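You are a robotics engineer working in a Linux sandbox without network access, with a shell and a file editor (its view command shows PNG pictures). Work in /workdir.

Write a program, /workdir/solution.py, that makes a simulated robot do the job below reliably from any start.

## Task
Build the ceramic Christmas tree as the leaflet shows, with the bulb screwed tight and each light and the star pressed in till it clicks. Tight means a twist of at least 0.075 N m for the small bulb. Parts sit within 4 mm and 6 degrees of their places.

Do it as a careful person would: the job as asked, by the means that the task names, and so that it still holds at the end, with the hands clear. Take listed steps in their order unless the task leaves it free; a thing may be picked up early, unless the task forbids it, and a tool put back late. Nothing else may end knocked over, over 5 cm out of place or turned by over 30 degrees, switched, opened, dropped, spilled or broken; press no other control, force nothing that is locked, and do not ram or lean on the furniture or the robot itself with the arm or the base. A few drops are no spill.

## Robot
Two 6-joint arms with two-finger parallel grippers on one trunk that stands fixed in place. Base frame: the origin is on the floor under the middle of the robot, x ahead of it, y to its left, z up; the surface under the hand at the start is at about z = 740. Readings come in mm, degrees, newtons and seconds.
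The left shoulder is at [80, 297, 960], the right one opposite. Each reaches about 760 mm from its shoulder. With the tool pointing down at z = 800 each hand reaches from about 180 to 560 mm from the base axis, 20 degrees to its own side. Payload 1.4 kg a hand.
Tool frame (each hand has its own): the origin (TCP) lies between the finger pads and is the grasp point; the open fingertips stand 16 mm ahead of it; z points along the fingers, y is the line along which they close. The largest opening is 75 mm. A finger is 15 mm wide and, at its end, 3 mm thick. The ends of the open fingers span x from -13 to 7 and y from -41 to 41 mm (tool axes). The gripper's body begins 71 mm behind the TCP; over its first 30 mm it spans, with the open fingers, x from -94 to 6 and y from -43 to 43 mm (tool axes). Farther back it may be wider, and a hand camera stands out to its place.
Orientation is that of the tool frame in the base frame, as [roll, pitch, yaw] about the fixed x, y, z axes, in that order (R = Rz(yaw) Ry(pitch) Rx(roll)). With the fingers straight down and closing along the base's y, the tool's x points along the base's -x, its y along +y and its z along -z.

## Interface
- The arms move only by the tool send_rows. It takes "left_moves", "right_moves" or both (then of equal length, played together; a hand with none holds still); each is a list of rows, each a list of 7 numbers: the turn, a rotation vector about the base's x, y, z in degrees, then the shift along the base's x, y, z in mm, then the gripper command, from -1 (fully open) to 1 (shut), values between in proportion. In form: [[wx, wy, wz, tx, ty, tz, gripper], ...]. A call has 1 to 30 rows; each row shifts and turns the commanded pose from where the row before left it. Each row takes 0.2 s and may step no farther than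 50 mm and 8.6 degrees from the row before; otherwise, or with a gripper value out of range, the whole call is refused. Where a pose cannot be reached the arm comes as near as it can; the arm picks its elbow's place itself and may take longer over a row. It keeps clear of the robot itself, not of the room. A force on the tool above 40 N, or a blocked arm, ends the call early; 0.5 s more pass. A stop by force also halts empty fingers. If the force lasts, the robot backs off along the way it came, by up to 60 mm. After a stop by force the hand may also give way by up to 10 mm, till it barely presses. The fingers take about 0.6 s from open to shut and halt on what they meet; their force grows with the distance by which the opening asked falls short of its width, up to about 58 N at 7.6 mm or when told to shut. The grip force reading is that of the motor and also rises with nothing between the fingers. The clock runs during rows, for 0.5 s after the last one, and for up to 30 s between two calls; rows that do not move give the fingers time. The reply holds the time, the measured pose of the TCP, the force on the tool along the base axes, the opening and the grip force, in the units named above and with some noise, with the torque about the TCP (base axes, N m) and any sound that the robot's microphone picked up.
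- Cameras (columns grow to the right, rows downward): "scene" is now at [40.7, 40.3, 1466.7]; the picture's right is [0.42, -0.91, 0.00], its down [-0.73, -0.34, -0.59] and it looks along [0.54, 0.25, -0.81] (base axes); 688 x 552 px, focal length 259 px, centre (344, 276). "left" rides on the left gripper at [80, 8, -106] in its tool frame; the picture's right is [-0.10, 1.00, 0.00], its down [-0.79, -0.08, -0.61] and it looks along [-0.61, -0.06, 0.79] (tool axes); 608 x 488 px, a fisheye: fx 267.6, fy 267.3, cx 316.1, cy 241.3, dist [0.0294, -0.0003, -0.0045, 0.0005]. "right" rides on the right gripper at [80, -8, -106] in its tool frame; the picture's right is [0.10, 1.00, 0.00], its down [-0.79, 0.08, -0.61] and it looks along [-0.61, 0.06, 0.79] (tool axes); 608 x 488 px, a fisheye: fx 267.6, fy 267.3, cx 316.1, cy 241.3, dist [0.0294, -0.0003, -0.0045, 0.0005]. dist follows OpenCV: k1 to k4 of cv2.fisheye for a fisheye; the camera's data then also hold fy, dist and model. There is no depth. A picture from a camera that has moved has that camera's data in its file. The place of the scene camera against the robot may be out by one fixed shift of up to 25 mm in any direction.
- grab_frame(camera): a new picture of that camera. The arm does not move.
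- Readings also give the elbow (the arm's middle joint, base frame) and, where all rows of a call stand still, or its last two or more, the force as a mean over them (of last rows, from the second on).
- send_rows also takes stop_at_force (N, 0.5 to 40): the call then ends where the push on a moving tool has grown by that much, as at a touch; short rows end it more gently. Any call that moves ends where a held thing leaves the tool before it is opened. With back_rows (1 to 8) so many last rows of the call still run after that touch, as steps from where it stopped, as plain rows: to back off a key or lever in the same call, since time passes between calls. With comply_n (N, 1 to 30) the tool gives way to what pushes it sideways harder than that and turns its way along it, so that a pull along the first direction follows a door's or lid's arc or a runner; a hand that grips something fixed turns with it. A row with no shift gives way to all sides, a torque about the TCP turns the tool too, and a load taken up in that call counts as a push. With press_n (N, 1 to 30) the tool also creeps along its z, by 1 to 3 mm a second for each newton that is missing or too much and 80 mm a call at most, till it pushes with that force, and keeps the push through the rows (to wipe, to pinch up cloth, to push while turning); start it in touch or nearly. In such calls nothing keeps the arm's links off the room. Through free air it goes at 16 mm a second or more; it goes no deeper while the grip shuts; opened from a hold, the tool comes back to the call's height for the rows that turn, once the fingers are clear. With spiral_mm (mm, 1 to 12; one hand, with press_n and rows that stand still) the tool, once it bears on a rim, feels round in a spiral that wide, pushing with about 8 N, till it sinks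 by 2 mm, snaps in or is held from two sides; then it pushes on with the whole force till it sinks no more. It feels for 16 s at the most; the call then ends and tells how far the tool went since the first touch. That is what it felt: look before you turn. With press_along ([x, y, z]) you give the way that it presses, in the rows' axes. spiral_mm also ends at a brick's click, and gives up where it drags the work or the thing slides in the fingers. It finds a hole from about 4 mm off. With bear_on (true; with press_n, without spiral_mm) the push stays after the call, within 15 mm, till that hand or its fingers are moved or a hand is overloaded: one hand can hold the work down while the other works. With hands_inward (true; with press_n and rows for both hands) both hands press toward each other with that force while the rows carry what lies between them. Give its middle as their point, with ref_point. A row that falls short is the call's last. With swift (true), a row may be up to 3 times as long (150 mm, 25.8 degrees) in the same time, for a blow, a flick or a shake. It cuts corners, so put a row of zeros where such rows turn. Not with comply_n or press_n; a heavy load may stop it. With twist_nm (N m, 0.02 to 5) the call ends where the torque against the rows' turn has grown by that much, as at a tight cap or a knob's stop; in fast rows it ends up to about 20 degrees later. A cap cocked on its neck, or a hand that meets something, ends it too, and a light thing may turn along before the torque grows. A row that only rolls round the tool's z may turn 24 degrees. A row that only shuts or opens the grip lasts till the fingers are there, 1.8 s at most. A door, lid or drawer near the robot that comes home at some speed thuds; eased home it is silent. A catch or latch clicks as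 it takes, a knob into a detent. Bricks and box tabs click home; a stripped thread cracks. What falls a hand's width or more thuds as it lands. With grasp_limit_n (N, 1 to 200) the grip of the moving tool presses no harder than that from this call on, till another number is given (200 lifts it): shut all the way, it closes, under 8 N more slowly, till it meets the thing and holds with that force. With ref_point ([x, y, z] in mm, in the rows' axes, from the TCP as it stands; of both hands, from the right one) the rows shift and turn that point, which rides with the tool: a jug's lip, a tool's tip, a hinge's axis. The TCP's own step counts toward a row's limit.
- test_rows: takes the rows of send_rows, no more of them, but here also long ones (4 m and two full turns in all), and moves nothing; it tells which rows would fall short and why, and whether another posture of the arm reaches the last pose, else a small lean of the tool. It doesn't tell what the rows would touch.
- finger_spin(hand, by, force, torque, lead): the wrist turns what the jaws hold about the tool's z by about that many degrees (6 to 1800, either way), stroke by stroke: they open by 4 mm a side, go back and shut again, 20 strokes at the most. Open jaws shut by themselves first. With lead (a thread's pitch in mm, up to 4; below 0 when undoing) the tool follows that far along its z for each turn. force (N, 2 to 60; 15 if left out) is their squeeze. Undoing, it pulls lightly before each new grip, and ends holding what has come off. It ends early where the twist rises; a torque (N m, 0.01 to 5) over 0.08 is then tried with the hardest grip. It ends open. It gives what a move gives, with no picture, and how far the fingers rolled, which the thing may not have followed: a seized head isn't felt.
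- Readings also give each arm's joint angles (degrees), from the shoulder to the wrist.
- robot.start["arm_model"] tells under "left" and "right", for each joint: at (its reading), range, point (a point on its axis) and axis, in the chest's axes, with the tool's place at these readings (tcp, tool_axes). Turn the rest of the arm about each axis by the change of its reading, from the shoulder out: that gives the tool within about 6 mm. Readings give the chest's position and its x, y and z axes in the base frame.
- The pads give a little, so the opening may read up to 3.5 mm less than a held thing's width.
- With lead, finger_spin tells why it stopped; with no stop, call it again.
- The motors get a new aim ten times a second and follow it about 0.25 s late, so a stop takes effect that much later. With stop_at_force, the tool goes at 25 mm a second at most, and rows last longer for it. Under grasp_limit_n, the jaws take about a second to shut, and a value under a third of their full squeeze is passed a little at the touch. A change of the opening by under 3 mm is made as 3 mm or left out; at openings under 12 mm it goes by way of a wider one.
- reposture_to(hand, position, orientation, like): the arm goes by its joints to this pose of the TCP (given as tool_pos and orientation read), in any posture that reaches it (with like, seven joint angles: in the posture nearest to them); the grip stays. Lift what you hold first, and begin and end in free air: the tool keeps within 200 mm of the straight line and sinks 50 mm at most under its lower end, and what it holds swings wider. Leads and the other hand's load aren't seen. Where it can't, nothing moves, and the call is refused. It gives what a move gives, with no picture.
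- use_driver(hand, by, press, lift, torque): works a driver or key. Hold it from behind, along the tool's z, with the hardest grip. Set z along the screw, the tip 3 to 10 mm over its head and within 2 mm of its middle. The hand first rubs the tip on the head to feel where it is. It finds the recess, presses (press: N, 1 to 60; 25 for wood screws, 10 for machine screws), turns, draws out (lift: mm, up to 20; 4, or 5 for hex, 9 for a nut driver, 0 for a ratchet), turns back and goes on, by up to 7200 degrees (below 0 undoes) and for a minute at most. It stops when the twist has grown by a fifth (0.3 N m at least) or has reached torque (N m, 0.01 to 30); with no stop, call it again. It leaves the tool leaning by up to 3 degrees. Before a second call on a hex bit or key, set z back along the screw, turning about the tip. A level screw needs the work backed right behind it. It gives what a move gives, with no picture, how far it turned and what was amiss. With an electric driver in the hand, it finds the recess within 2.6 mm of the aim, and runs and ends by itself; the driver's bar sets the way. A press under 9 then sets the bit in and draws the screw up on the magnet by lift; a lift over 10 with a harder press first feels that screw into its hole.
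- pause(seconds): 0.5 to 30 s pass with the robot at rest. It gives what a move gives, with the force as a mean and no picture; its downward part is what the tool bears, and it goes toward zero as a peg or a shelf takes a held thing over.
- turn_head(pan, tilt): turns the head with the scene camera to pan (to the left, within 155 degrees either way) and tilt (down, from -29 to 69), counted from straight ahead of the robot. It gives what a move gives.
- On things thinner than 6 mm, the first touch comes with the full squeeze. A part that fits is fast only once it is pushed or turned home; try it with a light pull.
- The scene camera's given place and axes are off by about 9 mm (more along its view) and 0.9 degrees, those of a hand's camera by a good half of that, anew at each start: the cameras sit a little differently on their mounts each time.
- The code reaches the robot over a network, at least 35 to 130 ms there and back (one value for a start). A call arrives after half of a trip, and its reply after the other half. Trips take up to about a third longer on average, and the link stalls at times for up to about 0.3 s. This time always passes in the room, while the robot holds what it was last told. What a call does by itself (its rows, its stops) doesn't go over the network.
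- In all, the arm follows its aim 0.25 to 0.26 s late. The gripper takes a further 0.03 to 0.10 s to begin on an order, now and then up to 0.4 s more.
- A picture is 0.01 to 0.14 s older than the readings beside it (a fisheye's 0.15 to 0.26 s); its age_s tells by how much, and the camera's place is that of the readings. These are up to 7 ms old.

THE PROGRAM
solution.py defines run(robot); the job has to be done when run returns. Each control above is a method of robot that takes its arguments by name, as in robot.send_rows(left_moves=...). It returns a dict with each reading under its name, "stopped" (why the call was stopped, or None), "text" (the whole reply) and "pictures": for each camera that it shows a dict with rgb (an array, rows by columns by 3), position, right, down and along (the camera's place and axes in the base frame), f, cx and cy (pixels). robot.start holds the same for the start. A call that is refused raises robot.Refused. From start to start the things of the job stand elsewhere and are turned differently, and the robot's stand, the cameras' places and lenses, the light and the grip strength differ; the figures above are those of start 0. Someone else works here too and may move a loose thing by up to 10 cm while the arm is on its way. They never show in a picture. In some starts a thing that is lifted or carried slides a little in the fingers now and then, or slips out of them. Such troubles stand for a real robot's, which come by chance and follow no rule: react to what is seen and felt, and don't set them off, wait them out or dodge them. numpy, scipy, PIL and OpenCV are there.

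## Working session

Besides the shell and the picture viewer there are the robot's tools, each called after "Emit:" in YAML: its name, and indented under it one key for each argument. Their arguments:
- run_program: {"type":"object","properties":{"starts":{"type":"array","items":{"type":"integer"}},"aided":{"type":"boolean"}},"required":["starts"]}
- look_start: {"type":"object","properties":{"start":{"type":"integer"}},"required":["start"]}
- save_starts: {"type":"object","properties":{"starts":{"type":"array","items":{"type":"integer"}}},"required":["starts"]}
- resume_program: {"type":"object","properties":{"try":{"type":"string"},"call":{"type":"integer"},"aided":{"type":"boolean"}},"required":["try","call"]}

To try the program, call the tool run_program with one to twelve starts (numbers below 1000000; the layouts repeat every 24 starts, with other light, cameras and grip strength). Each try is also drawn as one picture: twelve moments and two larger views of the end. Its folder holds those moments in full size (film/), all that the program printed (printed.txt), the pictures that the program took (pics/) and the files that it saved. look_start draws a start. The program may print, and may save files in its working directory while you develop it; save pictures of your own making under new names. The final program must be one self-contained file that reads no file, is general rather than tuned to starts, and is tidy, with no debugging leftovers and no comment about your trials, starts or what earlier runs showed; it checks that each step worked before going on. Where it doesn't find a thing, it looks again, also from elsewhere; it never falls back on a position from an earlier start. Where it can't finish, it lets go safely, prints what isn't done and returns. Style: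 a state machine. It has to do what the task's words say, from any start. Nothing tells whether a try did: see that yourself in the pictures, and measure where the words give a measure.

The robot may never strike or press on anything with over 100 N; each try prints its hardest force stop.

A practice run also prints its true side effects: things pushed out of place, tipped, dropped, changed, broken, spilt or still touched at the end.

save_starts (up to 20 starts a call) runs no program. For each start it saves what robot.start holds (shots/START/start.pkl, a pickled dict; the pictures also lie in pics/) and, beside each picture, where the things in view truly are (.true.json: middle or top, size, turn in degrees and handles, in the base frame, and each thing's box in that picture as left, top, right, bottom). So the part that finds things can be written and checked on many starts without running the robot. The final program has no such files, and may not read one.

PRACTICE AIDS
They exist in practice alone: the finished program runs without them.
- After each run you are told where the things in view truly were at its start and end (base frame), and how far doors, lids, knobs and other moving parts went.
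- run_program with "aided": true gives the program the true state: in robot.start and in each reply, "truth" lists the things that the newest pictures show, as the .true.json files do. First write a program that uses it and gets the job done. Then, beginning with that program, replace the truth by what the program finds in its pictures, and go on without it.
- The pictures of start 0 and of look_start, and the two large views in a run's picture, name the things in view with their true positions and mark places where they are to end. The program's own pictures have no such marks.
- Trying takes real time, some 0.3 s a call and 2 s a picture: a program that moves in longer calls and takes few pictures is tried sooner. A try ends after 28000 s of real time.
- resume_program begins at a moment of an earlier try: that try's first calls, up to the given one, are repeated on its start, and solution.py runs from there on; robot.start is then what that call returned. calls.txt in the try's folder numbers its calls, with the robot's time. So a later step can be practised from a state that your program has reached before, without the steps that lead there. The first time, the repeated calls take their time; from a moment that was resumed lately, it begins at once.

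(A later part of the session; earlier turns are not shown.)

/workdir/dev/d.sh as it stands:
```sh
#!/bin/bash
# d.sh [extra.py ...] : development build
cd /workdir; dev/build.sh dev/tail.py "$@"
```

```bash
cd /workdir/dev; cat src/55_plan.py src/58_hands.py
```

```text
# ---------------------------------------------------------------- planning

Grasp = collections.namedtuple("Grasp", "arm yaw pitch gap slide", defaults=[0.0])
Stroke = collections.namedtuple("Stroke", "arm pose pull")
# Pitches of the right hand as it sets a piece in upright. The higher tiers leave less room beside the left hand.
SETTING_PITCHES = {"bulb": (55,), "red": (55, 65, 50), "yellow": (55, 65, 50), "blue": (65,), "star": (55,)}
HOLDING_PITCH = 25
RISE = 45.0


def fits(arm, pose, gap, obstacles, rise=RISE, spare=3.0):
    """Whether an arm can come straight down on a pose, with room to spare. With under none, a finger may brush."""
    position, rotation = pose
    if np.linalg.norm(position - rotation @ [44, 0, 240] - arm.foot) > 600:
        return False
    hand = arm.hand(position + 4 * UP, rotation, gap)
    hand[2 * len(FINGER):, 3] += max(2 * spare, 4 - spare)
    if obstacles.room(hand) < spare:
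        return False
    low = arm.solve(position, rotation, spare=max(spare + 1, 1.5))
    high = None if low is None else arm.solve(position + rise * UP, rotation, low, spare=max(spare + 1, 1.5))
    return high is not None and min(obstacles.room(arm.body(high, gap)), obstacles.room(arm.body(low)[-6:])) > 8


def holding(thing, grasp):
    """A grasp with its heading counted from that of the piece as it would lie: the fingers pull it square."""
    if isinstance(thing, Tier):
        return grasp
    if not thing.lying:
        return grasp._replace(yaw=0, pitch=grasp.pitch - 90)
    return grasp._replace(yaw=90 * round((grasp.yaw - thing.yaw) / 90))


def laying(laid, hold):
    """Pose of the tool that lays a piece down."""
    position, rotation = laid.grasp(laid.yaw + hold.yaw, max(hold.pitch, -35), hold.slide)
    return position + (1.0 + 0.3 * max(-35 - hold.pitch, 0)) * UP, rotation


class Planner:
    """Chooses grasps and places."""

    def __init__(self, scene, left, right):
        self.scene, self.left, self.right = scene, left, right

    def workable(self, thing, grasps, obstacles, spare=3.0):
        """Those grasps that have room and have not failed on a thing that lay just so."""
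        failed = [grasp for place, grasp in self.scene.failures if apart(place, thing.middle) < 10]
        for grasp in grasps:
            if not any(grasp.arm is old.arm and grasp.pitch == old.pitch and abs(wrap(grasp.yaw - old.yaw)) < 10
                       for old in failed):
                if fits(grasp.arm, thing.grasp(grasp.yaw, grasp.pitch, grasp.slide), grasp.gap, obstacles, spare=spare):
                    yield grasp

    def for_setting(self, piece, obstacles):
        """A grasp with which the right hand can set the piece in, or None."""
        pitches, gap = SETTING_PITCHES[piece.kind], 2 * piece.radius + 17
        if piece.lying:
            ways = [(piece.yaw, pitch - 90) for pitch in pitches if pitch >= 55]
        elif piece.kind == "star":
            ways = [(piece.yaw + way + skew, pitches[0]) for skew in either_way(15, 30) for way in (0, 180)]
            gap = 40
        else:
            ways = [(bearing(piece.foot - self.right.foot) + side, pitch)
                    for pitch in pitches for side in either_way(25, 50, 75)]
        return next(self.workable(piece, [Grasp(self.right, *way, gap) for way in ways], obstacles), None)

    def for_moving(self, piece, obstacles, easy=False):
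        """Grasps with which the piece can be lifted and laid down, the better first."""
        arms = sorted((self.left, self.right), key=lambda arm: apart(arm.foot, piece.foot))
        width, pitches = 2 * piece.radius, (10, 25, -10, 35, 45, -25, -35)

        def lengthwise(gap, skews=(0,), slides=(0,), pitches=pitches):
            return [Grasp(arm, piece.yaw + way + skew, pitch, gap + 0.2 * abs(skew), slide) for skew in skews
                    for slide in slides for pitch in pitches for arm in arms for way in (0, 180)]

        if not piece.lying:
            sideways = [Grasp(arm, bearing(piece.foot - arm.foot) + side, pitch, 28)
                        for arm in arms for pitch in (50, 45) for side in either_way(25, 50, 75)]
            yield from self.workable(piece, sideways, obstacles)
            return
        yield from self.workable(piece, lengthwise(width + 17) + lengthwise(width + 10, either_way(15)), obstacles)
        if not easy:
            endwise = lengthwise(piece.length - 2, (90,), pitches=(*pitches, 50))
            askew = lengthwise(width + 10, either_way(15, 30), either_way(7), (*pitches, 50))
            by_peg = lengthwise(13, either_way(15), (-14,)) * (piece.kind in COLOURS)
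            for spare in (3.0, 1.0, -1.5):
                yield from self.workable(piece, endwise + askew + by_peg, obstacles, spare)

    def resting_places(self, piece, obstacles, ready=True):
        """The piece laid in free places: ready for the right hand to set it in, or else just easy to take again."""
        for place in self.scene.places():
            if obstacles.room(np.array([[*place[:2], place[2] + 48, 0]])) > 44:
                yaws = bearing(place - self.right.foot) + np.array([-90, 90, -70, 70, -105, 105])
                for yaw in yaws if ready else range(0, 360, 90):
                    laid = Piece.laid(piece.kind, place, yaw, place[2])
                    if between(placed(laid.bulk(), laid.foot, laid.axes), obstacles.balls) > 24:
                        if self.for_setting(laid, obstacles) if ready else any(self.for_moving(laid, obstacles, True)):
                            yield laid

    def place_for(self, piece, grasps, later=()):
        """One of the grasps, and a place to lay the piece that stays handy once the later things stand. Or None.

        The last few places that are ready for setting are kept for pieces that are due at once.
        """
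        now = self.scene.obstacles(piece)
        then = now.plus(things=later)
        ready = list(self.resting_places(piece, then))
        aside = (laid for laid in self.resting_places(piece, then, False)
                 if all(apart(laid.middle, other.middle) > 60 for other in [piece, *ready]))
        scarce = later and len({tuple(laid.middle.round()) for laid in ready}) < 4
        for places in (aside, ready) if scarce else (ready, aside):
            for grasp in grasps:
                places, fresh = itertools.tee(places)
                for laid in fresh:
                    if fits(grasp.arm, laying(laid, grasp), grasp.gap, now):
                        return grasp, laid
        return None

    def detour(self, piece, later=()):
        """A grasp on a piece and a better place for it, or None."""
        grasps = itertools.islice(self.for_moving(piece, self.scene.obstacles(piece)), 8)
        holds = {holding(piece, grasp): grasp for grasp in list(grasps)[::-1]}
        choice = holds and self.place_for(piece, list(holds)[::-1], later)
        return (holds[choice[0]], choice[1]) if choice else None

    def stroke(self, piece):
        """How shut fingers, laid flat on a piece that lies too far off to be taken, can roll it nearer. Or None."""
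        obstacles = self.scene.obstacles(piece)
        arm = min((self.left, self.right), key=lambda arm: apart(arm.foot, piece.middle))
        out = heading(bearing(piece.middle - arm.foot))
        for beyond, pitch, spin in itertools.product((24, 19, 14, 9), (55, 60), (90, -90)):
            rotation = attitude(bearing(out), pitch) @ turn([0, 0, spin])
            position, pull = piece.middle + beyond * out - rotation @ [3, 0, 16], -1.4 * beyond * out
            if apart(arm.foot, piece.middle) > 650 and all(
                    fits(arm, (at, rotation), 0, obstacles, spare=0.5) for at in (position, position + pull)):
                return Stroke(arm, (position, rotation), pull)
        return None

    def hindered(self, piece, later):
        """Whether a piece had better be moved before the later things stand."""
        now = self.scene.obstacles(piece)
        then = now.plus(things=later)
        best = list(itertools.islice(self.for_moving(piece, now), 1))
        return not (self.for_setting(piece, then) or any(self.for_moving(piece, then, easy=True))
                    or any(self.workable(piece, best, then)))

    def for_carrying(self, tier, foot, yaw, pitches=(20, 30, 10, 40, 50), slide=0.0, spare=3.0):
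        """A grasp on a tier or the base, and a heading near yaw at which it can be set on a place. Or None."""
        arm, goal = self.left, copy.copy(tier)
        goal.foot, obstacles = foot, self.scene.obstacles(tier)
        grasps = [Grasp(arm, bearing(tier.foot - arm.foot) + side, pitch, 75, slide)
                  for pitch in pitches for side in either_way(20, 45)]
        for grasp in self.workable(tier, grasps, obstacles, spare):
            for side in either_way(20, 40, 60):
                if fits(arm, goal.grasp(yaw + side, grasp.pitch, slide), 60, obstacles, 75, spare):
                    return grasp, yaw + side
        return None

    def for_drawing(self, tier):
        """A grasp on a far tier, a heading, and a free place nearer to the arm on which to set it. Or None."""
        obstacles, out = self.scene.obstacles(tier), bearing(tier.foot - self.left.foot)
        rim = np.array([[*((tier.ring + 7) * heading(a) + 25 * UP), 0] for a in range(0, 360, 20)])
        for spare, back, side in itertools.product((3.0, 0.5), (130, 100, 70, 40), either_way(30)):
            place = np.r_[(tier.foot - back * heading(out + side))[:2], TABLE]
            if obstacles.room(rim + [*place, 0]) > 15:
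                carry = self.for_carrying(tier, place, out, (55, 60, 65, 70, 74, 78), 2.0, spare)
                if carry:
                    return *carry, place
        return None

    def station(self, place, obstacles):
        """Bearing from a tree at this place on which the right hand can set in all lights and the star, or None."""
        for station in bearing(self.right.foot - place) + np.array(either_way(10, 20, 30)):
            poses = [(self.left, np.r_[place[:2], 820], attitude(bearing(place - self.left.foot)))]
            for tier in self.scene.tiers:
                ghost = tier.at(place)
                mouth = ghost.foot + tier.mouth * UP + tier.ring * heading(station)
                poses += [(self.left, *ghost.grasp(station + 90 + turn_by, HOLDING_PITCH))
                          for turn_by in (0, 360 / tier.count)]
                poses += [(self.right, *Piece.stood(tier.colour, mouth).grasp(station + 180, pitch))
                          for pitch in SETTING_PITCHES[tier.colour][:2]]
            star = Piece.stood("star", ghost.foot + ghost.height * UP)
            poses.append((self.right, *star.grasp(station + 180, SETTING_PITCHES["star"][0])))
            if all(fits(arm, pose, 60, obstacles, 32) for arm, *pose in poses):
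                return station
        return None

    def site(self):
        """The nearest place for the base at which both arms can do all their work, and its station. Or None."""
        scene, base = self.scene, self.scene.base
        fixed = scene.obstacles(base, *[piece for piece in scene.pieces if piece.kind != "star"], *scene.fitted)

        def cost(place):
            return apart(place, base.foot) + 40 * len(self.in_the_way(place))

        grid = [base.foot + [x, y, 0] for x in range(-192, 100, 12) for y in range(-192, 157, 12)]
        for place in sorted(grid, key=cost):
            moved = apart(place, base.foot) > 1
            rim = np.array([[*place[:2], 790, 0]]) + [[*(85 * heading(a)), 0] for a in range(0, 360, 15)]
            near, far = apart(place, self.left.foot), apart(place, self.right.foot)
            if 320 + 10 * moved < near < 470 - 15 * moved and far < 660 - 15 * moved:
                if not moved or (fixed.room(rim - [0, 0, 28, 0]) > 15 and fixed.room(rim) > 25):
                    station = self.station(place, fixed)
                    if station is not None:
                        return place, station
        return None

    def in_the_way(self, place):
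        """The pieces that the base would come near on its way to a place."""
        start = self.scene.base.foot
        way = np.linspace(start, place, 8)[:, :2]
        return [piece for piece in self.scene.pieces if apart(place, start) > 1
                and cdist(way, placed(piece.bulk(), piece.foot, piece.axes)[:, :2]).min() < 90]


# ---------------------------------------------------------------- handling

# What the two cameras aim at: the colour and shape for the setting hand's camera, then for the watching one.
SOCKET_MARKS = (("white", SOCKET), ("dark", SOCKET_HOLE))
WELL_MARKS = (("dark", WELL),) * 2
STEM_MARKS = (("green", lathe([(-14, 9.2), (0, 9.2)])),) * 2


class Hands:
    """Taking, putting, turning and pressing things, each with its check."""

    def __init__(self, rig, scene):
        self.rig, self.scene, self.left, self.right = rig, scene, rig.left, rig.right

    def check_place(self, thing, arm, within):
        """Look whether a thing still lies as was planned for. Returns by how much it has turned."""
        was = copy.copy(thing)
        if not find_again(self.rig.look(arm), self.scene, thing):
            raise Trouble(f"the {thing.name} is not where it was")
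        turned = 0.0
        if isinstance(thing, Piece):
            turned = wrap(thing.yaw - was.yaw, 360 if thing.lying else 180) + 90 * (thing.lying != was.lying)
        if abs(turned) > 15 or apart(thing.middle, was.middle) > within:
            raise Moved(f"the {thing.name} lies otherwise than was thought")
        return turned

    def take(self, thing, grasp, look=True):
        """Look at a thing from just above it, come down and shut the fingers on it."""
        rig, arm = self.rig, grasp.arm
        pose = thing.grasp(grasp.yaw, grasp.pitch, grasp.slide)
        rig.make_way(arm, rig.track(arm, [pose], arm.home))
        if arm.gap < max(grasp.gap, 50) - 3:
            rig.jaws(arm, max(grasp.gap, 50))
        rig.hover(arm, pose, RISE)
        yaw = grasp.yaw + (self.check_place(thing, arm, 12) if look else 0.0)
        if arm.solve(*thing.grasp(yaw, grasp.pitch, grasp.slide), arm.q, 1.2) is None:
            raise Moved(f"the {thing.name} lies farther off than was thought")
        if arm.gap > grasp.gap + 3:
            rig.jaws(arm, grasp.gap)
        rig.descend(arm, *thing.grasp(yaw, grasp.pitch, grasp.slide), 30, 10, free=isinstance(thing, Tier))
        hold = holding(thing, grasp._replace(yaw=yaw))
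        endwise = isinstance(thing, Piece) and hold.yaw % 180 == 90
        rig.jaws(arm, 0, 15 if endwise else 30 if thing.kind == "bulb" else 200)
        odd = endwise or (isinstance(thing, Piece) and grasp.slide)
        if not (2.0 < arm.gap < grasp.gap - 4 if odd else -5 < arm.gap - 2 * thing.radius < 3):
            self.scene.failures.append((thing.middle, grasp))
            raise Trouble(f"the {thing.name} is not well in the fingers")
        arm.take_up(thing, hold)

    @staticmethod
    def check_grip(arm):
        if arm.gap < 2.0:
            raise Trouble(f"the {arm.held.name} has left the fingers")

    def lift(self, arm, by=RISE):
        arm.weight = arm.held.weight
        self.rig.shift(arm, by * UP)
        self.check_grip(arm)

    def release(self, arm, gap, back=0.0):
        """Take any push off, open the fingers and draw them away."""
        self.rig.ease(arm)
        self.rig.jaws(arm, gap)
        arm.let_go()
        self.rig.shift(arm, 30 * UP - back * arm.pose()[1][:, 2], 15)

    def lay(self, arm, laid):
        """Lay the held piece down."""
        piece, pose = arm.held, laying(laid, arm.hold)
        self.rig.hover(arm, pose, RISE)
        self.check_grip(arm)
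        self.rig.descend(arm, *pose, 30, 10, free=False)
        piece.foot, piece.axes, piece.shape = laid.foot, laid.axes, laid.shape
        self.release(arm, max(arm.hold.gap, 24))

    def put_down(self, arm):
        """Lower what is held till it touches, and let go."""
        rows = {arm.name + "_moves": [[0, 0, 0, 0, 0, -12, arm.grip]] * 30}
        self.rig.call("send_rows", stop_at_force=4, **rows)
        arm.aim, arm.push = arm.q.copy(), None
        self.release(arm, 75)

    def move(self, piece, grasp, laid):
        self.take(piece, grasp)
        self.lift(grasp.arm)
        self.lay(grasp.arm, laid)

    def rake(self, piece, stroke):
        """Lay the shut fingers flat on a piece and roll it nearer."""
        rig, arm, (position, rotation) = self.rig, stroke.arm, stroke.pose
        rig.jaws(arm, 0)
        rig.hover(arm, stroke.pose, RISE)
        self.check_place(piece, arm, 3)
        rig.descend(arm, position, rotation, 30, 6, free=False)
        rig.follow(arm, rig.track(arm, [(position + k / 4 * stroke.pull, rotation) for k in range(1, 5)], arm.q), 2.5)
        rig.shift(arm, RISE * UP, 6)
        if not find_again(rig.look(arm), self.scene, piece):
            raise Trouble(f"the {piece.name} has rolled out of sight")

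    def stand(self, foot, yaw, rise):
        """Set the held tier or base on a place. Returns how much higher than expected it has come to rest."""
        rig, arm, tier = self.rig, self.left, self.left.held
        pose = arm.holding_upright(foot, yaw)
        rig.hover(arm, pose, rise)
        self.check_grip(arm)
        rig.descend(arm, pose[0] + 18 * UP, pose[1], rise - 18, 10)
        rig.descend(arm, *arm.holding_upright(foot, yaw), 18, 5, free=False)
        arm.weight = 0.0
        rig.press(arm, 1)
        rig.press(arm, 3)
        tier.foot, tier.axes = np.array(foot), turn([0, 0, bearing(arm.pose()[1] @ arm.held_axes[:, 0])])
        rig.ease(arm)
        return arm.where(arm.held_at)[2] - foot[2]

    def swing(self, tier, socket, station):
        """Take a stacked tier by its collar and turn it till a socket points to the station."""
        rig, arm, gap = self.rig, self.left, min(75, 2 * tier.radius + 35)

        def due():
            return wrap(station - tier.yaw - 360 * socket / tier.count)

        for _ in range(5):
            yaw = station + 90 - np.clip(due(), -95, 40)
            self.take(tier, Grasp(arm, yaw, HOLDING_PITCH, gap))
            by = np.clip(due(), -105, 50)
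            poses = [tier.grasp(yaw + by * k, HOLDING_PITCH, 2) for k in np.linspace(0, 1, 3 + int(abs(by) / 10))]
            angles = rig.track(arm, poses, arm.q)
            rig.make_way(arm, angles[::2])
            if abs(by) > 1:
                arm.weight = tier.weight
                rig.follow(arm, angles, 20, 2, 1.5)
                arm.weight = 0.0
                tier.axes = turn([0, 0, bearing(arm.pose()[1] @ arm.held_axes[:, 0])])
            if abs(due()) < 5:
                return
            self.release(arm, gap)
        raise Trouble(f"the {tier.name} does not turn")

    def screw(self, torque):
        """Take the bulb anew from above and give it a turn. Returns whether that was stopped by the given twist."""
        rig, arm, base = self.rig, self.left, self.scene.base
        rotation = attitude(bearing(base.foot - arm.foot))
        rig.make_way(arm, rig.track(arm, [(base.foot + 74 * UP, rotation)], arm.home))
        rig.hover(arm, (base.foot + 74 * UP, rotation), 50)
        rig.pin(arm)
        rig.jaws(arm, 50)
        if not find_again(rig.look(arm), self.scene, base):
            raise Trouble("the base is not where it was")
        self.scene.carry_along(base)
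        rig.descend(arm, base.foot + 74 * UP, rotation, 40)
        if not 16 < rig.jaws(arm, 0, 15) < 25:
            self.scene.fitted.clear()
            raise Trouble("the bulb does not stand in its socket")
        reply = rig.call("finger_spin", hand=arm.name, by=360, force=15, torque=torque, lead=2)
        arm.aim = arm.q.copy()
        rig.jaws(arm, 50)
        rig.shift(arm, (base.foot[2] + 124 - arm.pose()[0][2]) * UP)
        return "twist" in (reply["stopped"] or "")

    def offset(self, mouth, marks):
        """From the end of the piece in the right hand to the mouth below it, as both cameras see it, and that mouth."""
        arm, piece = self.right, self.right.held
        near, far = self.rig.look(arm), self.rig.look(self.left)
        end, axes = near.tool_at + near.tool_axes @ arm.held_at, near.tool_axes @ arm.held_axes
        mouths = [sight(view, colour, shape, mouth, 10) for view, (colour, shape) in zip((near, far), marks)]
        ends = [sight(near, piece.end_colour, piece.end, end, 10, axes)]
        ends.append(sight(far, piece.end_colour, piece.end, ends[0][0] + mouths[1][0] - mouths[0][0], 8, axes))
        if min(part for _, part in ends + mouths) < 0.45:
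            raise Trouble(f"the {piece.name} and its place are not seen well enough")
        arm.held_at = near.tool_axes.T @ (ends[0][0] - near.tool_at)
        end, seen = (crossing(near, a[0], far, b[0]) for a, b in (ends, mouths))
        return seen - end, mouths[0][0]

    def depth(self, mouth, marks):
        """How far below a mouth the end of the piece in the right hand lies."""
        view = self.rig.look(self.right)
        end = view.tool_at + view.tool_axes @ self.right.held_at
        seen, part = sight(view, *marks[0], np.r_[end[:2], mouth[2]], 10)
        return seen[2] - end[2] if part > 0.45 and apart(seen, end) < 2.5 else 0.0

    def insert(self, mouth, yaw, marks):
        """Bring the piece in the right hand over a mouth and sink it in. Returns the way to that mouth.

        It comes down a little short of the mouth and slides on under a light push, till it drops in.
        """
        rig, arm, piece, short = self.rig, self.right, self.right.held, -heading(yaw)
        rig.hover(arm, arm.holding_upright(mouth, yaw), 18, insist=False)
        self.check_grip(arm)
        for attempt in range(8):
            miss, mouth = self.offset(mouth, marks)
            ahead, aside, below = miss @ turn([0, 0, yaw])
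            pose = arm.holding_upright(arm.where(arm.held_at) + miss + 4 * UP + short, yaw)
            if attempt and -0.2 < ahead < 2.2 and abs(aside) < 0.6 + 0.05 * attempt and -8 < below < -1:
                rig.clicked = False
                rig.drive(arm, arm.held_at, [(miss + short + 0.5 * UP, 0.1), (miss + short - 0.5 * UP, 3),
                                             (miss + 0.3 * short - 6 * UP, 3)])
                if rig.clicked or self.depth(mouth, marks) > 2.4:
                    return miss
                rig.ease(arm)
            rig.descend(arm, *pose, 12)
        raise Trouble(f"the {piece.name} does not find its way in")

    def click(self, way):
        """Press the piece in the right hand home, ever harder till it is heard to click."""
        for stages in ([(7, 11), (10, 16)], [(12, 19)], [(13, 22)], [(15, 22)]):
            self.rig.drive(self.right, self.right.held_at, [(way - depth * UP, force) for depth, force in stages])
            if self.rig.clicked:
                return
        raise Trouble(f"the {self.right.held.name} does not click")

    def watch(self, mouth, station):
        """Bring the left camera to where it sees a mouth from the side, clear of the right hand over that mouth."""
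        rig, arm, right = self.rig, self.left, self.right
        poses = [right.holding_upright(mouth + rise * UP, station + 180) for rise in (30, 0)]
        taken = np.vstack([right.body(q) for q in rig.track(right, poses, right.home)])
        obstacles = self.scene.obstacles(right.held).plus(taken)
        rig.jaws(arm, 75)
        for distance, side, pitch in itertools.product((225, 250, 275), either_way(15, 30), (50, 40, 30, 20)):
            rotation = attitude(station + 90 + side, pitch)
            camera = mouth - distance * heading(station + 90 + side) + 0.36 * distance * UP
            q = arm.solve(camera - rotation @ arm.mount()[0], rotation, spare=3)
            if q is not None and obstacles.room(arm.body(q)) > 18:
                return rig.go(arm, q)
        raise Trouble("the left camera finds no place to watch from")
```

```bash
cd /workdir/dev; cat src/60_builder.py; cat tail.py; cat build.sh; cat ../d.sh; cat ex/guard.py
```

```text
# ---------------------------------------------------------------- the job

class Builder:
    """The job as a state machine: each state does one step, checks it and names the next state."""

    def __init__(self, robot):
        self.scene = Scene()
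        self.rig = Rig(robot, self.scene)
        self.left, self.right = self.rig.arms
        self.hands, self.planner = Hands(self.rig, self.scene), Planner(self.scene, self.left, self.right)
        self.site, self.station, self.surveys, self.trims, self.troubles = None, None, 0, 0, []
        self.ready = self.tight = False

    def step(self, state):
        """Run one state. Trouble leads to recovery, and too much of it to giving up."""
        try:
            following = getattr(self, state)()
        except Trouble as trouble:
            print(f"{state}: {trouble}")
            self.troubles.append(state)
            if state == "give_up":
                return None
            if len(self.troubles) > 10:
                return "give_up"
            return "choose" if isinstance(trouble, Moved) else "recover"
        if state in ("set_bulb", "stack", "light", "star"):
            self.troubles = []
        return following

    @property
    def tier(self):
        """The topmost tier of the tree so far, or the base."""
        return [self.scene.base, *[tier for tier in self.scene.tiers if tier.stacked]][-1]

    @property
    def next_tier(self):
        return next(tier for tier in self.scene.tiers if not tier.stacked)

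    def fitted(self, kind):
        return any(piece.kind == kind for piece in self.scene.fitted)

    def calibrate(self):
        """Let each camera see the board's holes from many sides, to learn how arm and camera truly stand."""
        rig, views, middle = self.rig, [], {}
        for arm in rig.arms:
            arm.calibration = np.zeros(17)
            rig.jaws(arm, 75)
            rig.park(arm)
        for arm in rig.arms:
            for guess in ([450, 0], [450, -120], [450, 120], [330, 0], [560, 0]):
                view = rig.view(arm, [*guess, BOARD_TOP], (340, 300), pitches=(20, 35, 45))
                middle[arm] = rough_board(view) if view else None
                if middle[arm] is not None:
                    break
            else:
                raise Trouble("the board is not to be seen")
            for q in viewpoints(arm, middle[arm], 9):
                rig.go(arm, q)
                views.append(rig.look(arm))
            rig.park(arm)
        calibration = Calibration(rig.arms, views, middle)
        overview = self.overview()
        self.scene.board = calibration.board
        views += overview
        calibration.use_lights(views, gather([light for view in views for light in lights_in(view, self.scene)]))
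        self.scene.board = calibration.board
        take_stock(self.scene, overview)
        return "choose"

    def overview(self):
        """Pictures of the whole table, each time from other places."""
        rig, views = self.rig, []
        shift = np.array([(0, 0), (-40, 70), (40, -70), (-70, -40)][self.surveys % 4])
        self.surveys += 1
        for arm, row in ((self.right, (-250, 0)), (self.left, (230, 480, 700))):
            views += [rig.view(arm, [*(shift + (350, y)), TABLE], (330, 290, 400), pitches=(10, 20, 30)) for y in row]
            views += [rig.view(arm, [*(shift + (620, y)), TABLE], (330, 360), pitches=(25, 35, 45)) for y in row[::-1]]
            rig.park(arm)
        return [view for view in views if view]

    def survey(self):
        take_stock(self.scene, self.overview())
        return "choose"

    def choose(self):
        """The next step of the leaflet."""
        tier = self.tier
        if tier.foot is None:
            raise Trouble("the base is not to be seen")
        if tier is self.scene.base:
            if not self.ready or apart(self.site, tier.foot) > 12:
                return "plan"
            if not self.tight:
                return "tighten" if self.fitted("bulb") else "set_bulb"
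        if len(tier.filled) < tier.count:
            return "light"
        if tier is not self.scene.tiers[-1]:
            return "stack"
        return "inspect" if self.fitted("star") else "star"

    def plan(self):
        """Settle where the tree is to stand, and from which side the pieces go in."""
        choice = self.planner.site()
        if choice is None:
            raise Trouble("there is no place for the tree that both arms reach")
        self.site, self.station, self.ready = *choice, False
        return "clear"

    def clear(self):
        """Lay aside the pieces that are in the base's way, or that the tree would make hard to get at."""
        scene, planner = self.scene, self.planner
        tree = [tier.at(self.site, 3) for tier in scene.tiers]
        for piece in sorted(scene.loose("bulb", *COLOURS), key=lambda piece: apart(piece.middle, self.site)):
            later = tree[:("bulb", *COLOURS).index(piece.kind)]
            for _ in range(8):
                if not (piece in planner.in_the_way(self.site) or planner.hindered(piece, later)):
                    break
                if not self.improve([piece], tree):
                    break
        self.ready = apart(self.site, scene.base.foot) < 8
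        return "choose" if self.ready else "shift"

    def shift(self):
        """Bring the base to where both arms can work on it."""
        hands, base = self.hands, self.scene.base
        carry = self.planner.for_carrying(base, self.site, bearing(self.site - self.left.foot))
        if carry is None or self.planner.in_the_way(self.site):
            raise Trouble("the base cannot be brought nearer")
        hands.take(base, carry[0])
        hands.lift(self.left, 25)
        if hands.stand(self.site, carry[1], 25) > 4:
            raise Trouble("the base does not stand flat")
        hands.release(self.left, 75)
        self.scene.carry_along(base)
        return "clear"

    def improve(self, pieces, later=()):
        """Move one of the pieces to a better place, or else nearer, or else make room round it. Returns if it did."""
        hands, planner = self.hands, self.planner
        for piece in pieces:
            detour = planner.detour(piece, later)
            if detour:
                hands.move(piece, *detour)
                return True
        for piece in pieces:
            stroke = planner.stroke(piece)
            if stroke:
                hands.rake(piece, stroke)
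                return True
            for other in sorted(self.scene.loose("bulb", *COLOURS), key=lambda other: apart(other.middle, piece.middle)):
                detour = 0 < apart(other.middle, piece.middle) < 150 and planner.detour(other, later)
                if detour and apart(detour[1].middle, piece.middle) > 150:
                    hands.move(other, *detour)
                    return True
        return False

    def fetch(self, kind):
        """Get a piece of a kind into the right hand, so that it can be set in; by way of a better place if need be."""
        pieces = self.scene.loose(kind)
        if self.right.held:
            return self.right.held
        if not pieces:
            raise Trouble(f"no loose {NAMES[kind]} is to be seen")
        for _ in range(8):
            for piece in pieces:
                grasp = self.planner.for_setting(piece, self.scene.obstacles(piece))
                if grasp:
                    self.hands.take(piece, grasp)
                    self.hands.lift(self.right)
                    return piece
            if not self.improve(pieces):
                break
        raise Trouble(f"no {NAMES[kind]} lies so that it can be taken")

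    def fix(self, piece, mouth):
        """Note that a piece now stands in the tree."""
        piece.foot, piece.axes = mouth - PEG_LENGTH * UP, turn([0, 0, self.station])
        self.scene.pieces.remove(piece)
        self.scene.fitted.append(piece)

    def set_bulb(self):
        """Stand the bulb in its socket."""
        hands, base = self.hands, self.scene.base
        bulb = self.fetch("bulb")
        hands.watch(base.foot + base.height * UP, self.station)
        if not find_again(self.rig.look(self.left), self.scene, base):
            raise Trouble("the base is not where it was")
        mouth = base.foot + base.height * UP
        hands.insert(mouth, self.station + 180, WELL_MARKS)
        self.fix(bulb, mouth + 8 * UP)
        hands.release(self.right, 40, 40)
        return "tighten"

    def tighten(self):
        """Screw the bulb in, a turn at a time, till the twist stops the wrist three times in a row."""
        stops = 0
        for _ in range(14):
            stops = stops + 1 if self.hands.screw(0.1 + 0.01 * stops) else 0
            if stops == 3:
                self.tight = True
                self.rig.reset(self.left)
                return "choose"
        raise Trouble("the bulb does not come tight")

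    def untrue(self, tier):
        """Turn a finished tier so that a socket points to the station, if none does. Returns whether that was due."""
        if tier is self.scene.base or self.trims > 1:
            return False
        socket = min(range(tier.count), key=lambda k: abs(wrap(tier.yaw + 360 * k / tier.count - self.station)))
        if abs(wrap(tier.yaw + 360 * socket / tier.count - self.station)) < 2.5:
            return False
        self.trims += 1
        self.hands.swing(tier, socket, self.station)
        self.hands.release(self.left, 75)
        return True

    def stack(self):
        """Set the next tier on the tree."""
        rig, hands, arm, below = self.rig, self.hands, self.left, self.tier
        tier = self.next_tier
        if tier.foot is None:
            raise Trouble(f"the {tier.name} is not to be seen")
        carry = self.planner.for_carrying(tier, np.r_[below.foot[:2], tier.seat], self.station + 110)
        if carry is None:
            return "draw"
        grasp, yaw = carry
        rig.jaws(arm, 75)
        rig.hover(arm, tier.at(below.foot).grasp(yaw, grasp.pitch), 15)
        if not find_again(rig.look(arm), self.scene, below):
            raise Trouble(f"the {below.name} is not where it was")
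        if self.untrue(below):
            return "choose"
        hands.take(tier, grasp)
        hands.lift(arm)
        high = hands.stand(below.foot + (tier.seat - below.level) * UP, yaw, 75)
        if high > 6:
            raise Trouble(f"the {tier.name} does not go down on its seat")
        tier.stacked, self.trims = True, 0
        hands.release(arm, 75)
        return "choose"

    def draw(self):
        """Bring the next tier nearer where it stands too far off for a good grasp."""
        hands, arm, tier = self.hands, self.left, self.next_tier
        view = self.rig.view(arm, tier.foot, (250, 290, 330, 400))
        if not (view and find_again(view, self.scene, tier)):
            raise Trouble(f"the {tier.name} is not where it was")
        choice = self.planner.for_drawing(tier)
        if choice is None or apart(tier.foot, arm.foot) < 500:
            raise Trouble(f"the {tier.name} cannot be reached")
        grasp, yaw, place = choice
        hands.take(tier, grasp, look=False)
        hands.lift(arm, 30)
        hands.stand(place, yaw, 30)
        hands.release(arm, 75)
        return "stack"

    def light(self):
        """The left hand turns the next socket to the station and holds the tier down, the right presses a light in."""
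        rig, hands, tier = self.rig, self.hands, self.tier
        light = self.fetch(tier.colour)
        beside = tier.foot + (tier.ring + 60) * heading(self.station)
        rig.hover(self.right, self.right.holding_upright(beside, self.station + 180), 55)
        socket = min(set(range(tier.count)) - set(tier.filled),
                     key=lambda k: (tier.yaw + 360 * k / tier.count - self.station + 25) % 360)
        hands.swing(tier, socket, self.station)
        for force in (9, 20):
            rig.press(self.left, force)
        mouth = tier.foot + tier.axes @ tier.mouths()[socket]
        hands.click(hands.insert(mouth, self.station + 180, SOCKET_MARKS))
        tier.filled.append(socket)
        self.scene.pieces.remove(light)
        hands.release(self.right, 26, 25)
        hands.release(self.left, min(75, 2 * tier.radius + 35))
        return "choose"

    def star(self):
        """Press the star into the top, its plane along the line of the sockets."""
        hands, tier = self.hands, self.tier
        star = self.fetch("star")
        mouth = tier.foot + tier.height * UP
        hands.watch(mouth, self.station)
        hands.click(hands.insert(mouth, self.station + 180, STEM_MARKS))
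        self.fix(star, mouth)
        hands.release(self.right, 30, 30)
        return "choose"

    def inspect(self):
        """See that the star stands on the top, and leave the tree alone."""
        rig, star = self.rig, next(piece for piece in self.scene.fitted if piece.kind == "star")
        self.hands.watch(star.foot, self.station - 60)
        if sight(rig.look(self.left), star.colour, star.shape, star.foot, 10, star.axes)[1] < 0.5:
            self.scene.fitted.remove(star)
            raise Trouble("the star does not stand on the tree")
        for arm in rig.arms:
            rig.park(arm)
        print("The tree is built.")

    def empty(self, arm):
        """Put down what a hand holds, or let go of it where it stands, and draw the hand up."""
        hands, thing = self.hands, arm.held
        self.rig.ease(arm)
        if thing is None or arm.gap < 2 or (isinstance(thing, Tier) and thing.stacked):
            hands.release(arm, 75 if arm.gap > 15 else 30)
        elif isinstance(thing, Tier):
            hands.lift(arm)
            hands.stand(arm.taken_from, arm.hold.yaw, RISE)
            hands.release(arm, 75)
        else:
            hands.lift(arm, 20)
            choice = self.planner.place_for(thing, [arm.hold])
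            if choice is None:
                raise Trouble(f"there is no place to lay the {thing.name}")
            hands.lay(arm, choice[1])

    def recover(self):
        """Empty the hands, draw both arms back and look at everything anew."""
        for arm in (self.right, self.left):
            self.empty(arm)
        for arm in (self.right, self.left):
            self.rig.reset(arm)
        return "survey" if self.scene.extent is not None else "calibrate"

    def give_up(self):
        """Tell what is not done, and let go."""
        scene = self.scene
        undone = ["the bulb"] * (not self.tight)
        for tier in scene.tiers:
            undone += [f"the {tier.name}"] * (not tier.stacked)
            undone += [f"{tier.count - len(tier.filled)} of the {tier.colour} lights"] * (len(tier.filled) < tier.count)
        print("Not done:", ", ".join(undone + ["the star"] * (not self.fitted("star"))) or "the last check")
        for arm in (self.right, self.left):
            try:
                self.empty(arm)
            except Trouble:
                self.hands.put_down(arm)
        for arm in self.rig.arms:
            self.rig.park(arm)


def run(robot):
    builder, state = Builder(robot), "calibrate"
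    while state:
        state = builder.step(state)


import pickle, time, traceback, base64
np.set_printoptions(precision=1,suppress=True,linewidth=170)
class Counter:
    def __init__(s,robot,n): s.r=robot; s.n=n; s.Refused=robot.Refused; s.start=robot.start; s.last=robot.start
    def __getattr__(s,k):
        f=getattr(s.r,k)
        def g(**a):
            s.n+=1; t0=time.time(); r=f(**a); s.last=r; T=BOX.setdefault('T',{}).setdefault(k,[0,0]); T[0]+=1; T[1]+=round(time.time()-t0,1)
            if r.get('truth'): TRUTH[:]=r['truth'] if isinstance(r['truth'],list) else r['truth'].get('things',[])
            t=[l for l in r['text'].split('\n') if not l.startswith(('left_','right_','chest','head','time_s','left joints','right joints','stopped in','stops so far','taken'))]
            if t: say('   TEXT',' | '.join(t)[:260])
            return r
        return g
TRUTH=[]; VIEWS=[]; LINES=[]; BOX={}
def say(*a,loud=False):
    line='%4d '%BOX['c'].n+' '.join(str(np.round(x,1)) if isinstance(x,(float,np.floating)) else str(x) for x in a); LINES.append(line)
    if loud: builtins.print(line)
_look=Rig.look
def look(s,arm):
    v=_look(s,arm); VIEWS.append(dict(n=BOX['c'].n+1,arm=arm.name,bent=v.bent,cal=arm.calibration.copy(),gains=arm.gains,truth=list(TRUTH),state=BOX.get('state'))); return v
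Rig.look=look
def freeze(b):
    r=b.rig.robot; b.rig.robot=None; s=pickle.dumps(b); b.rig.robot=r; return s
def run(robot):
    state='calibrate'; BOX['c']=c=Counter(robot,RESUME[0] if 'RESUME' in globals() else 0); t0=time.time(); STATES={}
    if 'RESUME' in globals():
        import io
        class U(pickle.Unpickler):
            def find_class(s,m,n): return globals()[n] if n in('Builder','Rig','Arm','Scene','Tier','Piece','Push','Grasp','View','Obstacles','Hands','Planner') else super().find_class(m,n)
        b=U(io.BytesIO(base64.b64decode(RESUME[2]))).load(); b.rig.robot=c; state=RESUME[1]
    else: b=Builder(c)
    BOX['b']=b
    try:
        while state:
            BOX['state']=state
            try: STATES[c.n]=(state,freeze(b))
            except Exception as e: say('freeze',e)
            say('==',state,'t',c.last.get('time_s'),'real',round(time.time()-t0))
            if 'STOP' in globals() and STOP(b,state): break
            state=b.step(state) if hasattr(b,'step') else getattr(b,state)()
    except Exception: say(traceback.format_exc()[-900:].replace('^','').replace('~',''),loud=True)
    finally:
        STATES['end']=STATES[c.n]=(state,freeze(b)) if c.n not in STATES else STATES[c.n]; STATES['end']=(state,freeze(b)); say('end',state,'real',round(time.time()-t0),{k:(v[0],round(v[1])) for k,v in BOX.get('T',{}).items()},loud=True)
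        pickle.dump(dict(views=VIEWS,states=STATES),open('log.pkl','wb')); open('log.txt','w').write('\n'.join(LINES)+'\n')
View.__getstate__=lambda s:{k:v for k,v in s.__dict__.items() if k!='rgb'}
def trace(cls,name,fmt):
    f=getattr(cls,name)
    def g(*a,**k):
        try: r=f(*a,**k)
        except Trouble: say('  '+name,'FAILED',BOX.pop('s','')); raise
        say('  '+name,fmt(r,*a,**k)); return r
    setattr(cls,name,g)
def near_truth(word,at,n=1):
    c=sorted([t for t in TRUTH if word in t['name']],key=lambda t:np.linalg.norm(np.array(t['centre'])-at))[:n]
    return [(t['centre'],t['yaw'],t['tilt'],t['foot_top_z']) for t in c]
trace(Rig,'jaws',lambda r,s,a,g,*x:'%s %g -> %.1f (%.0f N) F %s'%(a.name[0],g,r,BOX['c'].last[a.name+'_finger_force'],a.force))
trace(Hands,'lift',lambda r,s,a,*x:'%s gap %.1f F %s'%(a.name[0],a.gap,a.force))
trace(Rig,'descend',lambda r,s,a,p,R,*x,**k:'%s at %s err %s F %s'%(a.name[0],p,a.pose()[0]-p,a.force))
trace(Rig,'drive',lambda r,s,a,p,st,*x:'%s %s %g at %s F %s %s'%(a.name[0],st[-1][0],st[-1][1],a.where(p),a.force,near_truth(a.held.name.split()[0],a.where(p)) if a.held else ''))
trace(Rig,'reset',lambda r,s,a:'%s %s'%(a.name[0],a.aim-a.q))
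trace(Hands,'stand',lambda r,s,f,*x:'%s high %.1f'%(f,r))
_sight=sight
def sight(v,c,sh,o,*a):
    r=_sight(v,c,sh,o,*a); BOX.setdefault('s',[]).append('%s %s %.2f'%(c[0],r[0]-o,r[1])); return r
def _off(r,s,m,k):
    t=' | '.join(BOX.pop('s')); return 'miss %s mouth %s  %s'%(r[0]@turn([0,0,BOX['b'].station+180]),r[1],t)
trace(Hands,'offset',_off)
trace(Hands,'depth',lambda r,*a:'%.1f %s'%(r,BOX.pop('s')))
_fa=find_again
def find_again(v,sc,t):
    a,y=t.middle,t.yaw; r=_fa(v,sc,t); say('  again',t.name,r,t.middle,'d',t.middle-a,'yaw',t.yaw,round(t.yaw-y,1),near_truth(t.name.split()[0],t.middle)); return r
_take=Hands.take
def take(s,t,g,**k): say(' take',t.name,t.middle,g.arm.name,round(g.yaw),g.pitch,g.gap); return _take(s,t,g,**k)
Hands.take=take
import builtins
def print(*a): builtins.print(*a); LINES.append('!!!! '+' '.join(map(str,a)))
for _c in (Builder,Rig,Arm,Scene,Tier,Piece,View,Obstacles,Hands,Planner,Grasp,Push):
    import sys,types
    _m=sys.modules.setdefault('sol',types.ModuleType('sol')); setattr(_m,_c.__name__,_c); _c.__module__='sol'
#!/bin/bash
# build.sh [experiment.py]
cd /workdir; cat dev/src/*.py "$@" > solution.py; python3 -m py_compile solution.py

T0=time.time()
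def STOP(b,state): return len(b.troubles)>4 or time.time()-T0>5400cat: ../d.sh: No such file or directory
```

```bash
cd /workdir; cat d.sh 2>/dev/null || cat dev/d.sh; ls; ls dev; ls dev/ex; cat dev/lib.py; cat dev/sub.py; cat dev/resume.py; cat dev/dry.py; nproc; free -g
```

```text
#!/bin/bash
# d.sh [extra.py ...] : development build
cd /workdir; dev/build.sh dev/tail.py "$@"
__pycache__
dev
pics
runs
shots
solution.py
start0
aims.py
build.sh
cal015.pkl
cal6.py
calib1.py
calib2.py
calib3.py
calib4.py
calib5.py
cam.py
d.sh
drawlib.py
dry.py
ex
exlib.py
kin.py
lib.py
looks.py
mont.py
plot.py
resume.py
scenes.pkl
scenes.py
src
sub.py
t.py
t1.py
t2.py
t_ba.py
t_ba0.py
t_cal.py
t_clear.py
t_find.py
t_p.py
t_p2.py
tail.py
truecam.py
vis.py
x.sh
xhead.py
xlib.py
d1.py
e1.py
e10.py
e11.py
e12.py
e13.py
e14.py
e15.py
e16.py
e17.py
e18.py
e19.py
e2.py
e3.py
e4.py
e5.py
e6.py
e7.py
e8.py
e9.py
fix038.py
guard.py
skip.py
stop0.py
stop1.py
import glob,pickle,json,os,sys
exec(compile(''.join(open(f).read() for f in sorted(glob.glob('/workdir/dev/src/*.py'))),'/tmp/all.py','exec'))
open('/tmp/all.py','w').write(''.join(open(f).read() for f in sorted(glob.glob('/workdir/dev/src/*.py'))))
np.set_printoptions(precision=2,suppress=True,linewidth=170)
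CAL0={'left':[-0.22,0.84,-0.24,-3.9,-0.55,-0.45,0.97,0.64,0.39,-0.63,-0.07,-0.81,-16.36,1.22,0.88,0.07,-1.37],'right':[0.41,0.12,0.08,-1.53,1.58,-1.09,2.38,-1.28,-10.33,-0.41,-0.26,1.34,-7.46,2.03,-1.23,0.03,-1.17]}
def start(i): return pickle.load(open(f'/workdir/shots/{i}/start.pkl','rb'))
def picture(f):
    d=json.load(open(f[:-4]+'.json')); d['rgb']=cv2.imread(f)[...,::-1].copy(); return d
def arm0(name,st=0,cal=None):
    A=Arm(name,start(st)); A.calibration=np.array((cal or CAL0)[name]); return A
def views(run,cal=None,st=0):
    """View for every hand picture of an XRig run, with its log entry"""
    log=[e for e in pickle.load(open(f'/workdir/runs/{run}/log.pkl','rb')) if 'pic' in e]
    fs=[f for f in sorted(glob.glob(f'/workdir/runs/{run}/pics/*.png')) if not os.path.basename(f).startswith('000')]
    fs=fs[len(fs)-len(log):]; out={}; A={n:arm0(n,st,cal) for n in('left','right')}
    for f,e in zip(fs,log):
        if e['pic']=='scene': continue
        a=A[e['pic']]; k=int(e['pic']=='right'); a.q=e['q'][k]; a.drift=e['drift'][k]
        v=View(picture(f),a); v.e=e; v.f=f; out[os.path.basename(f)[:-4]]=v
    return out
def loose_view(f,a):
    p=picture(f); Rt=picture_axes(p)@a.lens_axes.T; at=np.array(p['position'])-Rt@a.lens_at
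    a.q=a.inverse(at,Rt,a.home)[0]; a.drift=np.zeros(6); v=View(p,a); v.f=f; return v
def loose_views(run,cal=None,st=0):
    A={n:arm0(n,st,cal) for n in('left','right')}
    for n in A: View(start(st)['pictures'][n],A[n])
    return {os.path.basename(f)[:-4]:loose_view(f,A[f[:-4].split('_')[-1]]) for f in sorted(glob.glob(f'/workdir/runs/{run}/pics/*.png')) if 'scene' not in f}
import types,io
_m=sys.modules.setdefault('sol',types.ModuleType('sol'))
for _c in (Builder,Rig,Arm,Scene,Tier,Piece,View,Obstacles,Hands,Planner,Grasp,Push): setattr(_m,_c.__name__,_c); _c.__module__='sol'
def load(run):
    d=sorted(glob.glob(f'/workdir/runs/{run}*'),key=len)[0]; L=pickle.load(open(d+'/log.pkl','rb')); b=pickle.loads(L['states']['end'][1])
    fs=[f for f in sorted(glob.glob(d+'/pics/*.png'),key=lambda f:int(os.path.basename(f).split('_')[0])) if 'scene' not in f and not os.path.basename(f).startswith('000')]
    fs=fs[len(fs)-len(L['views']):]
    class Lazy:
        def __len__(s): return len(fs)
        def __getitem__(s,i):
            if isinstance(i,slice): return [s[k] for k in range(len(fs))[i]]
            e=L['views'][i]; a=getattr(b,e['arm']); v=View(picture(fs[i]),a); v.bent=e['bent']; v.place(); v.e=e; v.f=fs[i]; v.n=e['n']; return v
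        def at(s,n): return s[[e['n'] for e in L['views']].index(n)]
        def log(s,n): return s.at(n+1)
        entries=L['views']
    return b,Lazy(),L['states']
def truth(st):
    T=[]
    for f in glob.glob(f'/workdir/shots/{st%24}/pics/*.true.json'):
        d=json.load(open(f))
        for t in (d['things'] if isinstance(d,dict) else d):
            if not any(t['centre']==u['centre'] for u in T): T.append(t)
    return T
def bgr(im): return np.ascontiguousarray(im[...,::-1].clip(0,255).astype(np.uint8))
def zoom(v,at,half=45,s=8,shapes=(),flip=True):
    c=v.project(at).astype(int); im=bgr(v.rgb); im=cv2.copyMakeBorder(im,100,100,100,100,0)
    im=cv2.resize(im[c[1]+100-half:c[1]+100+half,c[0]+100-half:c[0]+100+half],None,fx=s,fy=s,interpolation=cv2.INTER_CUBIC)
    for k,(sh,o,ax) in enumerate(shapes):
        for p in v.project(outline(v,sh,o,ax)[0]): cv2.circle(im,tuple(((p-c+half+.5)*s).astype(int)),1,[(255,0,255),(0,255,255),(255,255,0),(0,255,0)][k%4],-1)
    return np.ascontiguousarray(im[::-1,::-1]) if flip else im
def sheet(ims,cols,f='/tmp/m.png'):
    ims=list(ims)+[np.zeros_like(ims[0])]*(-len(ims)%cols); cv2.imwrite(f,np.vstack([np.hstack(ims[i:i+cols]) for i in range(0,len(ims),cols)]))
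def sub(f,a,b,n=1):
    f='/workdir/dev/'+f; s=open(f).read(); assert s.count(a)>=1,(f,a); assert n==0 or s.count(a)==1,('many',f,a); open(f,'w').write(s.replace(a,b))
def cut(f,a,b,new):
    f='/workdir/dev/'+f; s=open(f).read(); i=s.index(a); j=s.index(b,i) if b else len(s); open(f,'w').write(s[:i]+new+s[j:])
# resume.py run call [stop-expression] : dev build that resumes at the last state boundary at or before call
import sys,glob,pickle,base64,subprocess
d=sorted(glob.glob(f'/workdir/runs/{sys.argv[1]}*'),key=len)[0]; S=pickle.load(open(d+'/log.pkl','rb'))['states']
n=max(k for k in S if k!='end' and k<=int(sys.argv[2]))
open('/tmp/res.py','w').write(f'RESUME=({n},{S[n][0]!r},{base64.b64encode(S[n][1])!r})\n'+(f'def STOP(b,state): return {sys.argv[3]}\n' if len(sys.argv)>3 else ''))
subprocess.run(['/workdir/dev/d.sh','/tmp/res.py']); print(d,n,S[n][0])
from plot import *
import time
SC=pickle.load(open('/workdir/dev/scenes.pkl','rb'))
def g2s(t,g): return '%s%s/%d/%d/%d/%d'%(t.name[:2],g.arm.name[0].upper(),wrap(g.yaw-t.yaw,180) if isinstance(t,Piece) else g.yaw,g.pitch,g.gap,g.slide)
def dry(n,verbose=True):
    sc,L,R=copy.deepcopy(SC[n]); b=Builder.__new__(Builder); b.scene=sc; b.left,b.right=L,R; b.planner=Planner(sc,L,R); log=[]
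    b.site=b.station=None; b.surveys=b.trims=0; b.troubles=[]; b.ready=b.tight=False
    for k,v in getattr(Builder,'DEFAULTS',{}).items(): setattr(b,k,v)
    class H:
        def move(s,p,g,laid): log.append((g2s(p,g) if g.gap!=2*p.radius+17 else p.kind[:2]+g.arm.name[0].upper())+('' if b.planner.for_setting(laid,sc.obstacles(p)) else '>PARK')); p.foot,p.axes,p.shape=laid.foot,laid.axes,laid.shape
        def take(s,t,g): s.t=t; log.append(g2s(t,g)) if isinstance(t,Tier) else log.append('.')
        def lift(s,*a): pass
        def rake(s,p,st): log.append('RAKE%s%d'%(st.arm.name[0],np.linalg.norm(st.pull))); p.foot=p.foot+st.pull/2
        def stand(s,foot,yaw,rise): log.append('@(%d,%d)'%tuple((foot-s.t.foot)[:2])) if foot[2]<745 else 0; s.t.foot=np.array(foot); return 0
        def release(s,*a): pass
        def carry(s,t,g,foot,yaw): s.take(t,g); s.stand(foot,yaw,0)
    b.hands=H(); state='plan'; t0=time.time()
    def stack():
        below=b.tier; tier=next(t for t in sc.tiers if not t.stacked)
        c=b.planner.for_carrying(tier,np.r_[below.foot[:2],tier.seat],b.station+110)
        if c is None:
            d=b.planner.for_drawing(tier)
            if d: log.append('DRAW '+g2s(tier,d[0])+' %d'%apart(d[2],tier.foot)); tier.foot=d[2]; c=b.planner.for_carrying(tier,np.r_[below.foot[:2],tier.seat],b.station+110)
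        if c is None: log.append('FAIL '+tier.name)
        else: log.append(g2s(tier,c[0])+'>%d'%(c[1]-b.station-110))
        tier.foot=np.r_[below.foot[:2],tier.seat]; tier.stacked=True
    try:
        for _ in range(8):
            state=getattr(b,state)()
            if state=='choose': break
        for kind in ['bulb',None]+['red']*6+[None]+['yellow']*5+[None]+['blue']*4+['star']:
            if kind is None: stack(); continue
            try: p=b.fetch(kind); sc.pieces.remove(p)
            except Trouble as e: log.append('FAIL %s %s'%(kind,[(p.middle[:2].round(),round(p.yaw)) for p in sc.loose(kind)])); continue
            if kind in COLOURS: b.tier.filled.append(len(b.tier.filled))
    except Trouble as e: log.append('FAIL '+state+' '+str(e))
    print(n,'%.0fs'%(time.time()-t0),'station',b.station and round(b.station),' '.join(log).replace('. .','..').replace('. .','..'),flush=True)
if __name__=='__main__':
    for n in (map(int,sys.argv[1:]) if sys.argv[1:] else range(24)): dry(n)
2
               total        used        free      shared  buff/cache   available
Mem:               3           0           3           0           0           3
Swap:              0           0           0
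```

```bash
cd /workdir; cat dev/looks.py; cat dev/plot.py; ls tries 2>/dev/null | tail -20
```

```text
# looks.py RUN... : cache the two views of every logged offset
from plot import *
import re
def collect(runs):
    out=[]
    for d in runs:
        run=os.path.basename(d); b,V,S=load(run); seq=None; ns=[e['n'] for e in V.entries]
        for l in open(d+'/log.txt'):
            m=re.match(r' *(\d+) == (\w+)',l)
            if m:
                seq=None; state=m.group(2); n0=int(m.group(1))
            if ' take ' in l and ' right ' in l: kind=l.split()[2]
            m=re.match(r' *(\d+) +offset miss \[(.*?)\] mouth \[(.*?)\] +\w \[(.*?)\]',l)
            if m:
                n=int(m.group(1)); miss,mouth,d0=[np.array(g.split(),float) for g in m.groups()[1:]]
                if seq is None:
                    st=pickle.loads(S[max(k for k in S if k!='end' and k<=n)][1]).station
                    seq=dict(run=run,kind=kind,state=state,station=st,looks=[],guess=mouth-d0,ok=False); out.append(seq)
                i=ns.index(n+1); near,far=V[i-1],V[i]
                for v in (near,far): v.rgb=v.rgb.astype(np.float16)
                seq['looks'].append(dict(n=n,i=i,mouth=mouth,end=mouth-turn([0,0,st+180])@miss,miss=miss))
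            if seq and 'heard: snap' in l: seq['ok']=True
    return out
if __name__=='__main__':
    out=collect(sorted(d for r in sys.argv[1:] for d in glob.glob(f'/workdir/runs/{r}*')))
    pickle.dump(out,open('/tmp/looks.pkl','wb')); print(len(out),collections.Counter((s['kind'],len(s['looks'])) for s in out))
from lib import *
def why(arm,pose,gap,ob,rise=45):
    p,R=pose; h=arm.hand(p+4*UP,R,gap); h[2*len(FINGER):,3]+=6; low=arm.solve(p,R,spare=4); high=None if low is None else arm.solve(p+rise*UP,R,low,spare=4)
    return round(ob.room(h),1), low is not None, high is not None and (round(ob.room(arm.body(high,gap))),round(ob.room(arm.body(low)[-6:])))
def plot(sc,site=None,k=.45,title=''):
    im=np.full((int(750*k),int(1400*k),3),230,np.uint8); f=lambda p:(int((950-p[1])*k),int((900-p[0])*k))
    for t in [sc.base,*sc.tiers]:
        if t.foot is not None: cv2.circle(im,f(t.foot),int((t.ring+(7 if t.count else -6))*k),(0,120,0) if t.count else (120,120,120),2)
    if site is not None: cv2.circle(im,f(site),int(96*k),(255,0,255),1)
    for top,yaw,half in sc.obstacles().boxes: cv2.polylines(im,[np.array([f(top+turn([0,0,yaw])@[half[0]*i,half[1]*j,0]) for i,j in((1,1),(1,-1),(-1,-1),(-1,1))])],True,(0,80,160))
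    for i,p in enumerate(sc.pieces):
        c=dict(red=(0,0,255),yellow=(0,190,220),blue=(255,0,0),bulb=(90,90,90),star=(0,140,255))[p.kind]
        cv2.line(im,f(p.foot),f(p.foot+p.length*p.axes[:,2]),c,4); cv2.circle(im,f(p.foot),2,(0,0,0),-1); cv2.putText(im,str(i),f(p.middle+[-25,-10,0]),0,.35,(0,0,0))
    cv2.putText(im,title,(5,15),0,.5,(0,0,0)); return im
def states(run):
    d=sorted(glob.glob(f'/workdir/runs/{run}*'),key=len)[0]; return pickle.load(open(d+'/log.pkl','rb'))['states']
def at(run,n): return pickle.loads(states(run)[n][1])
```

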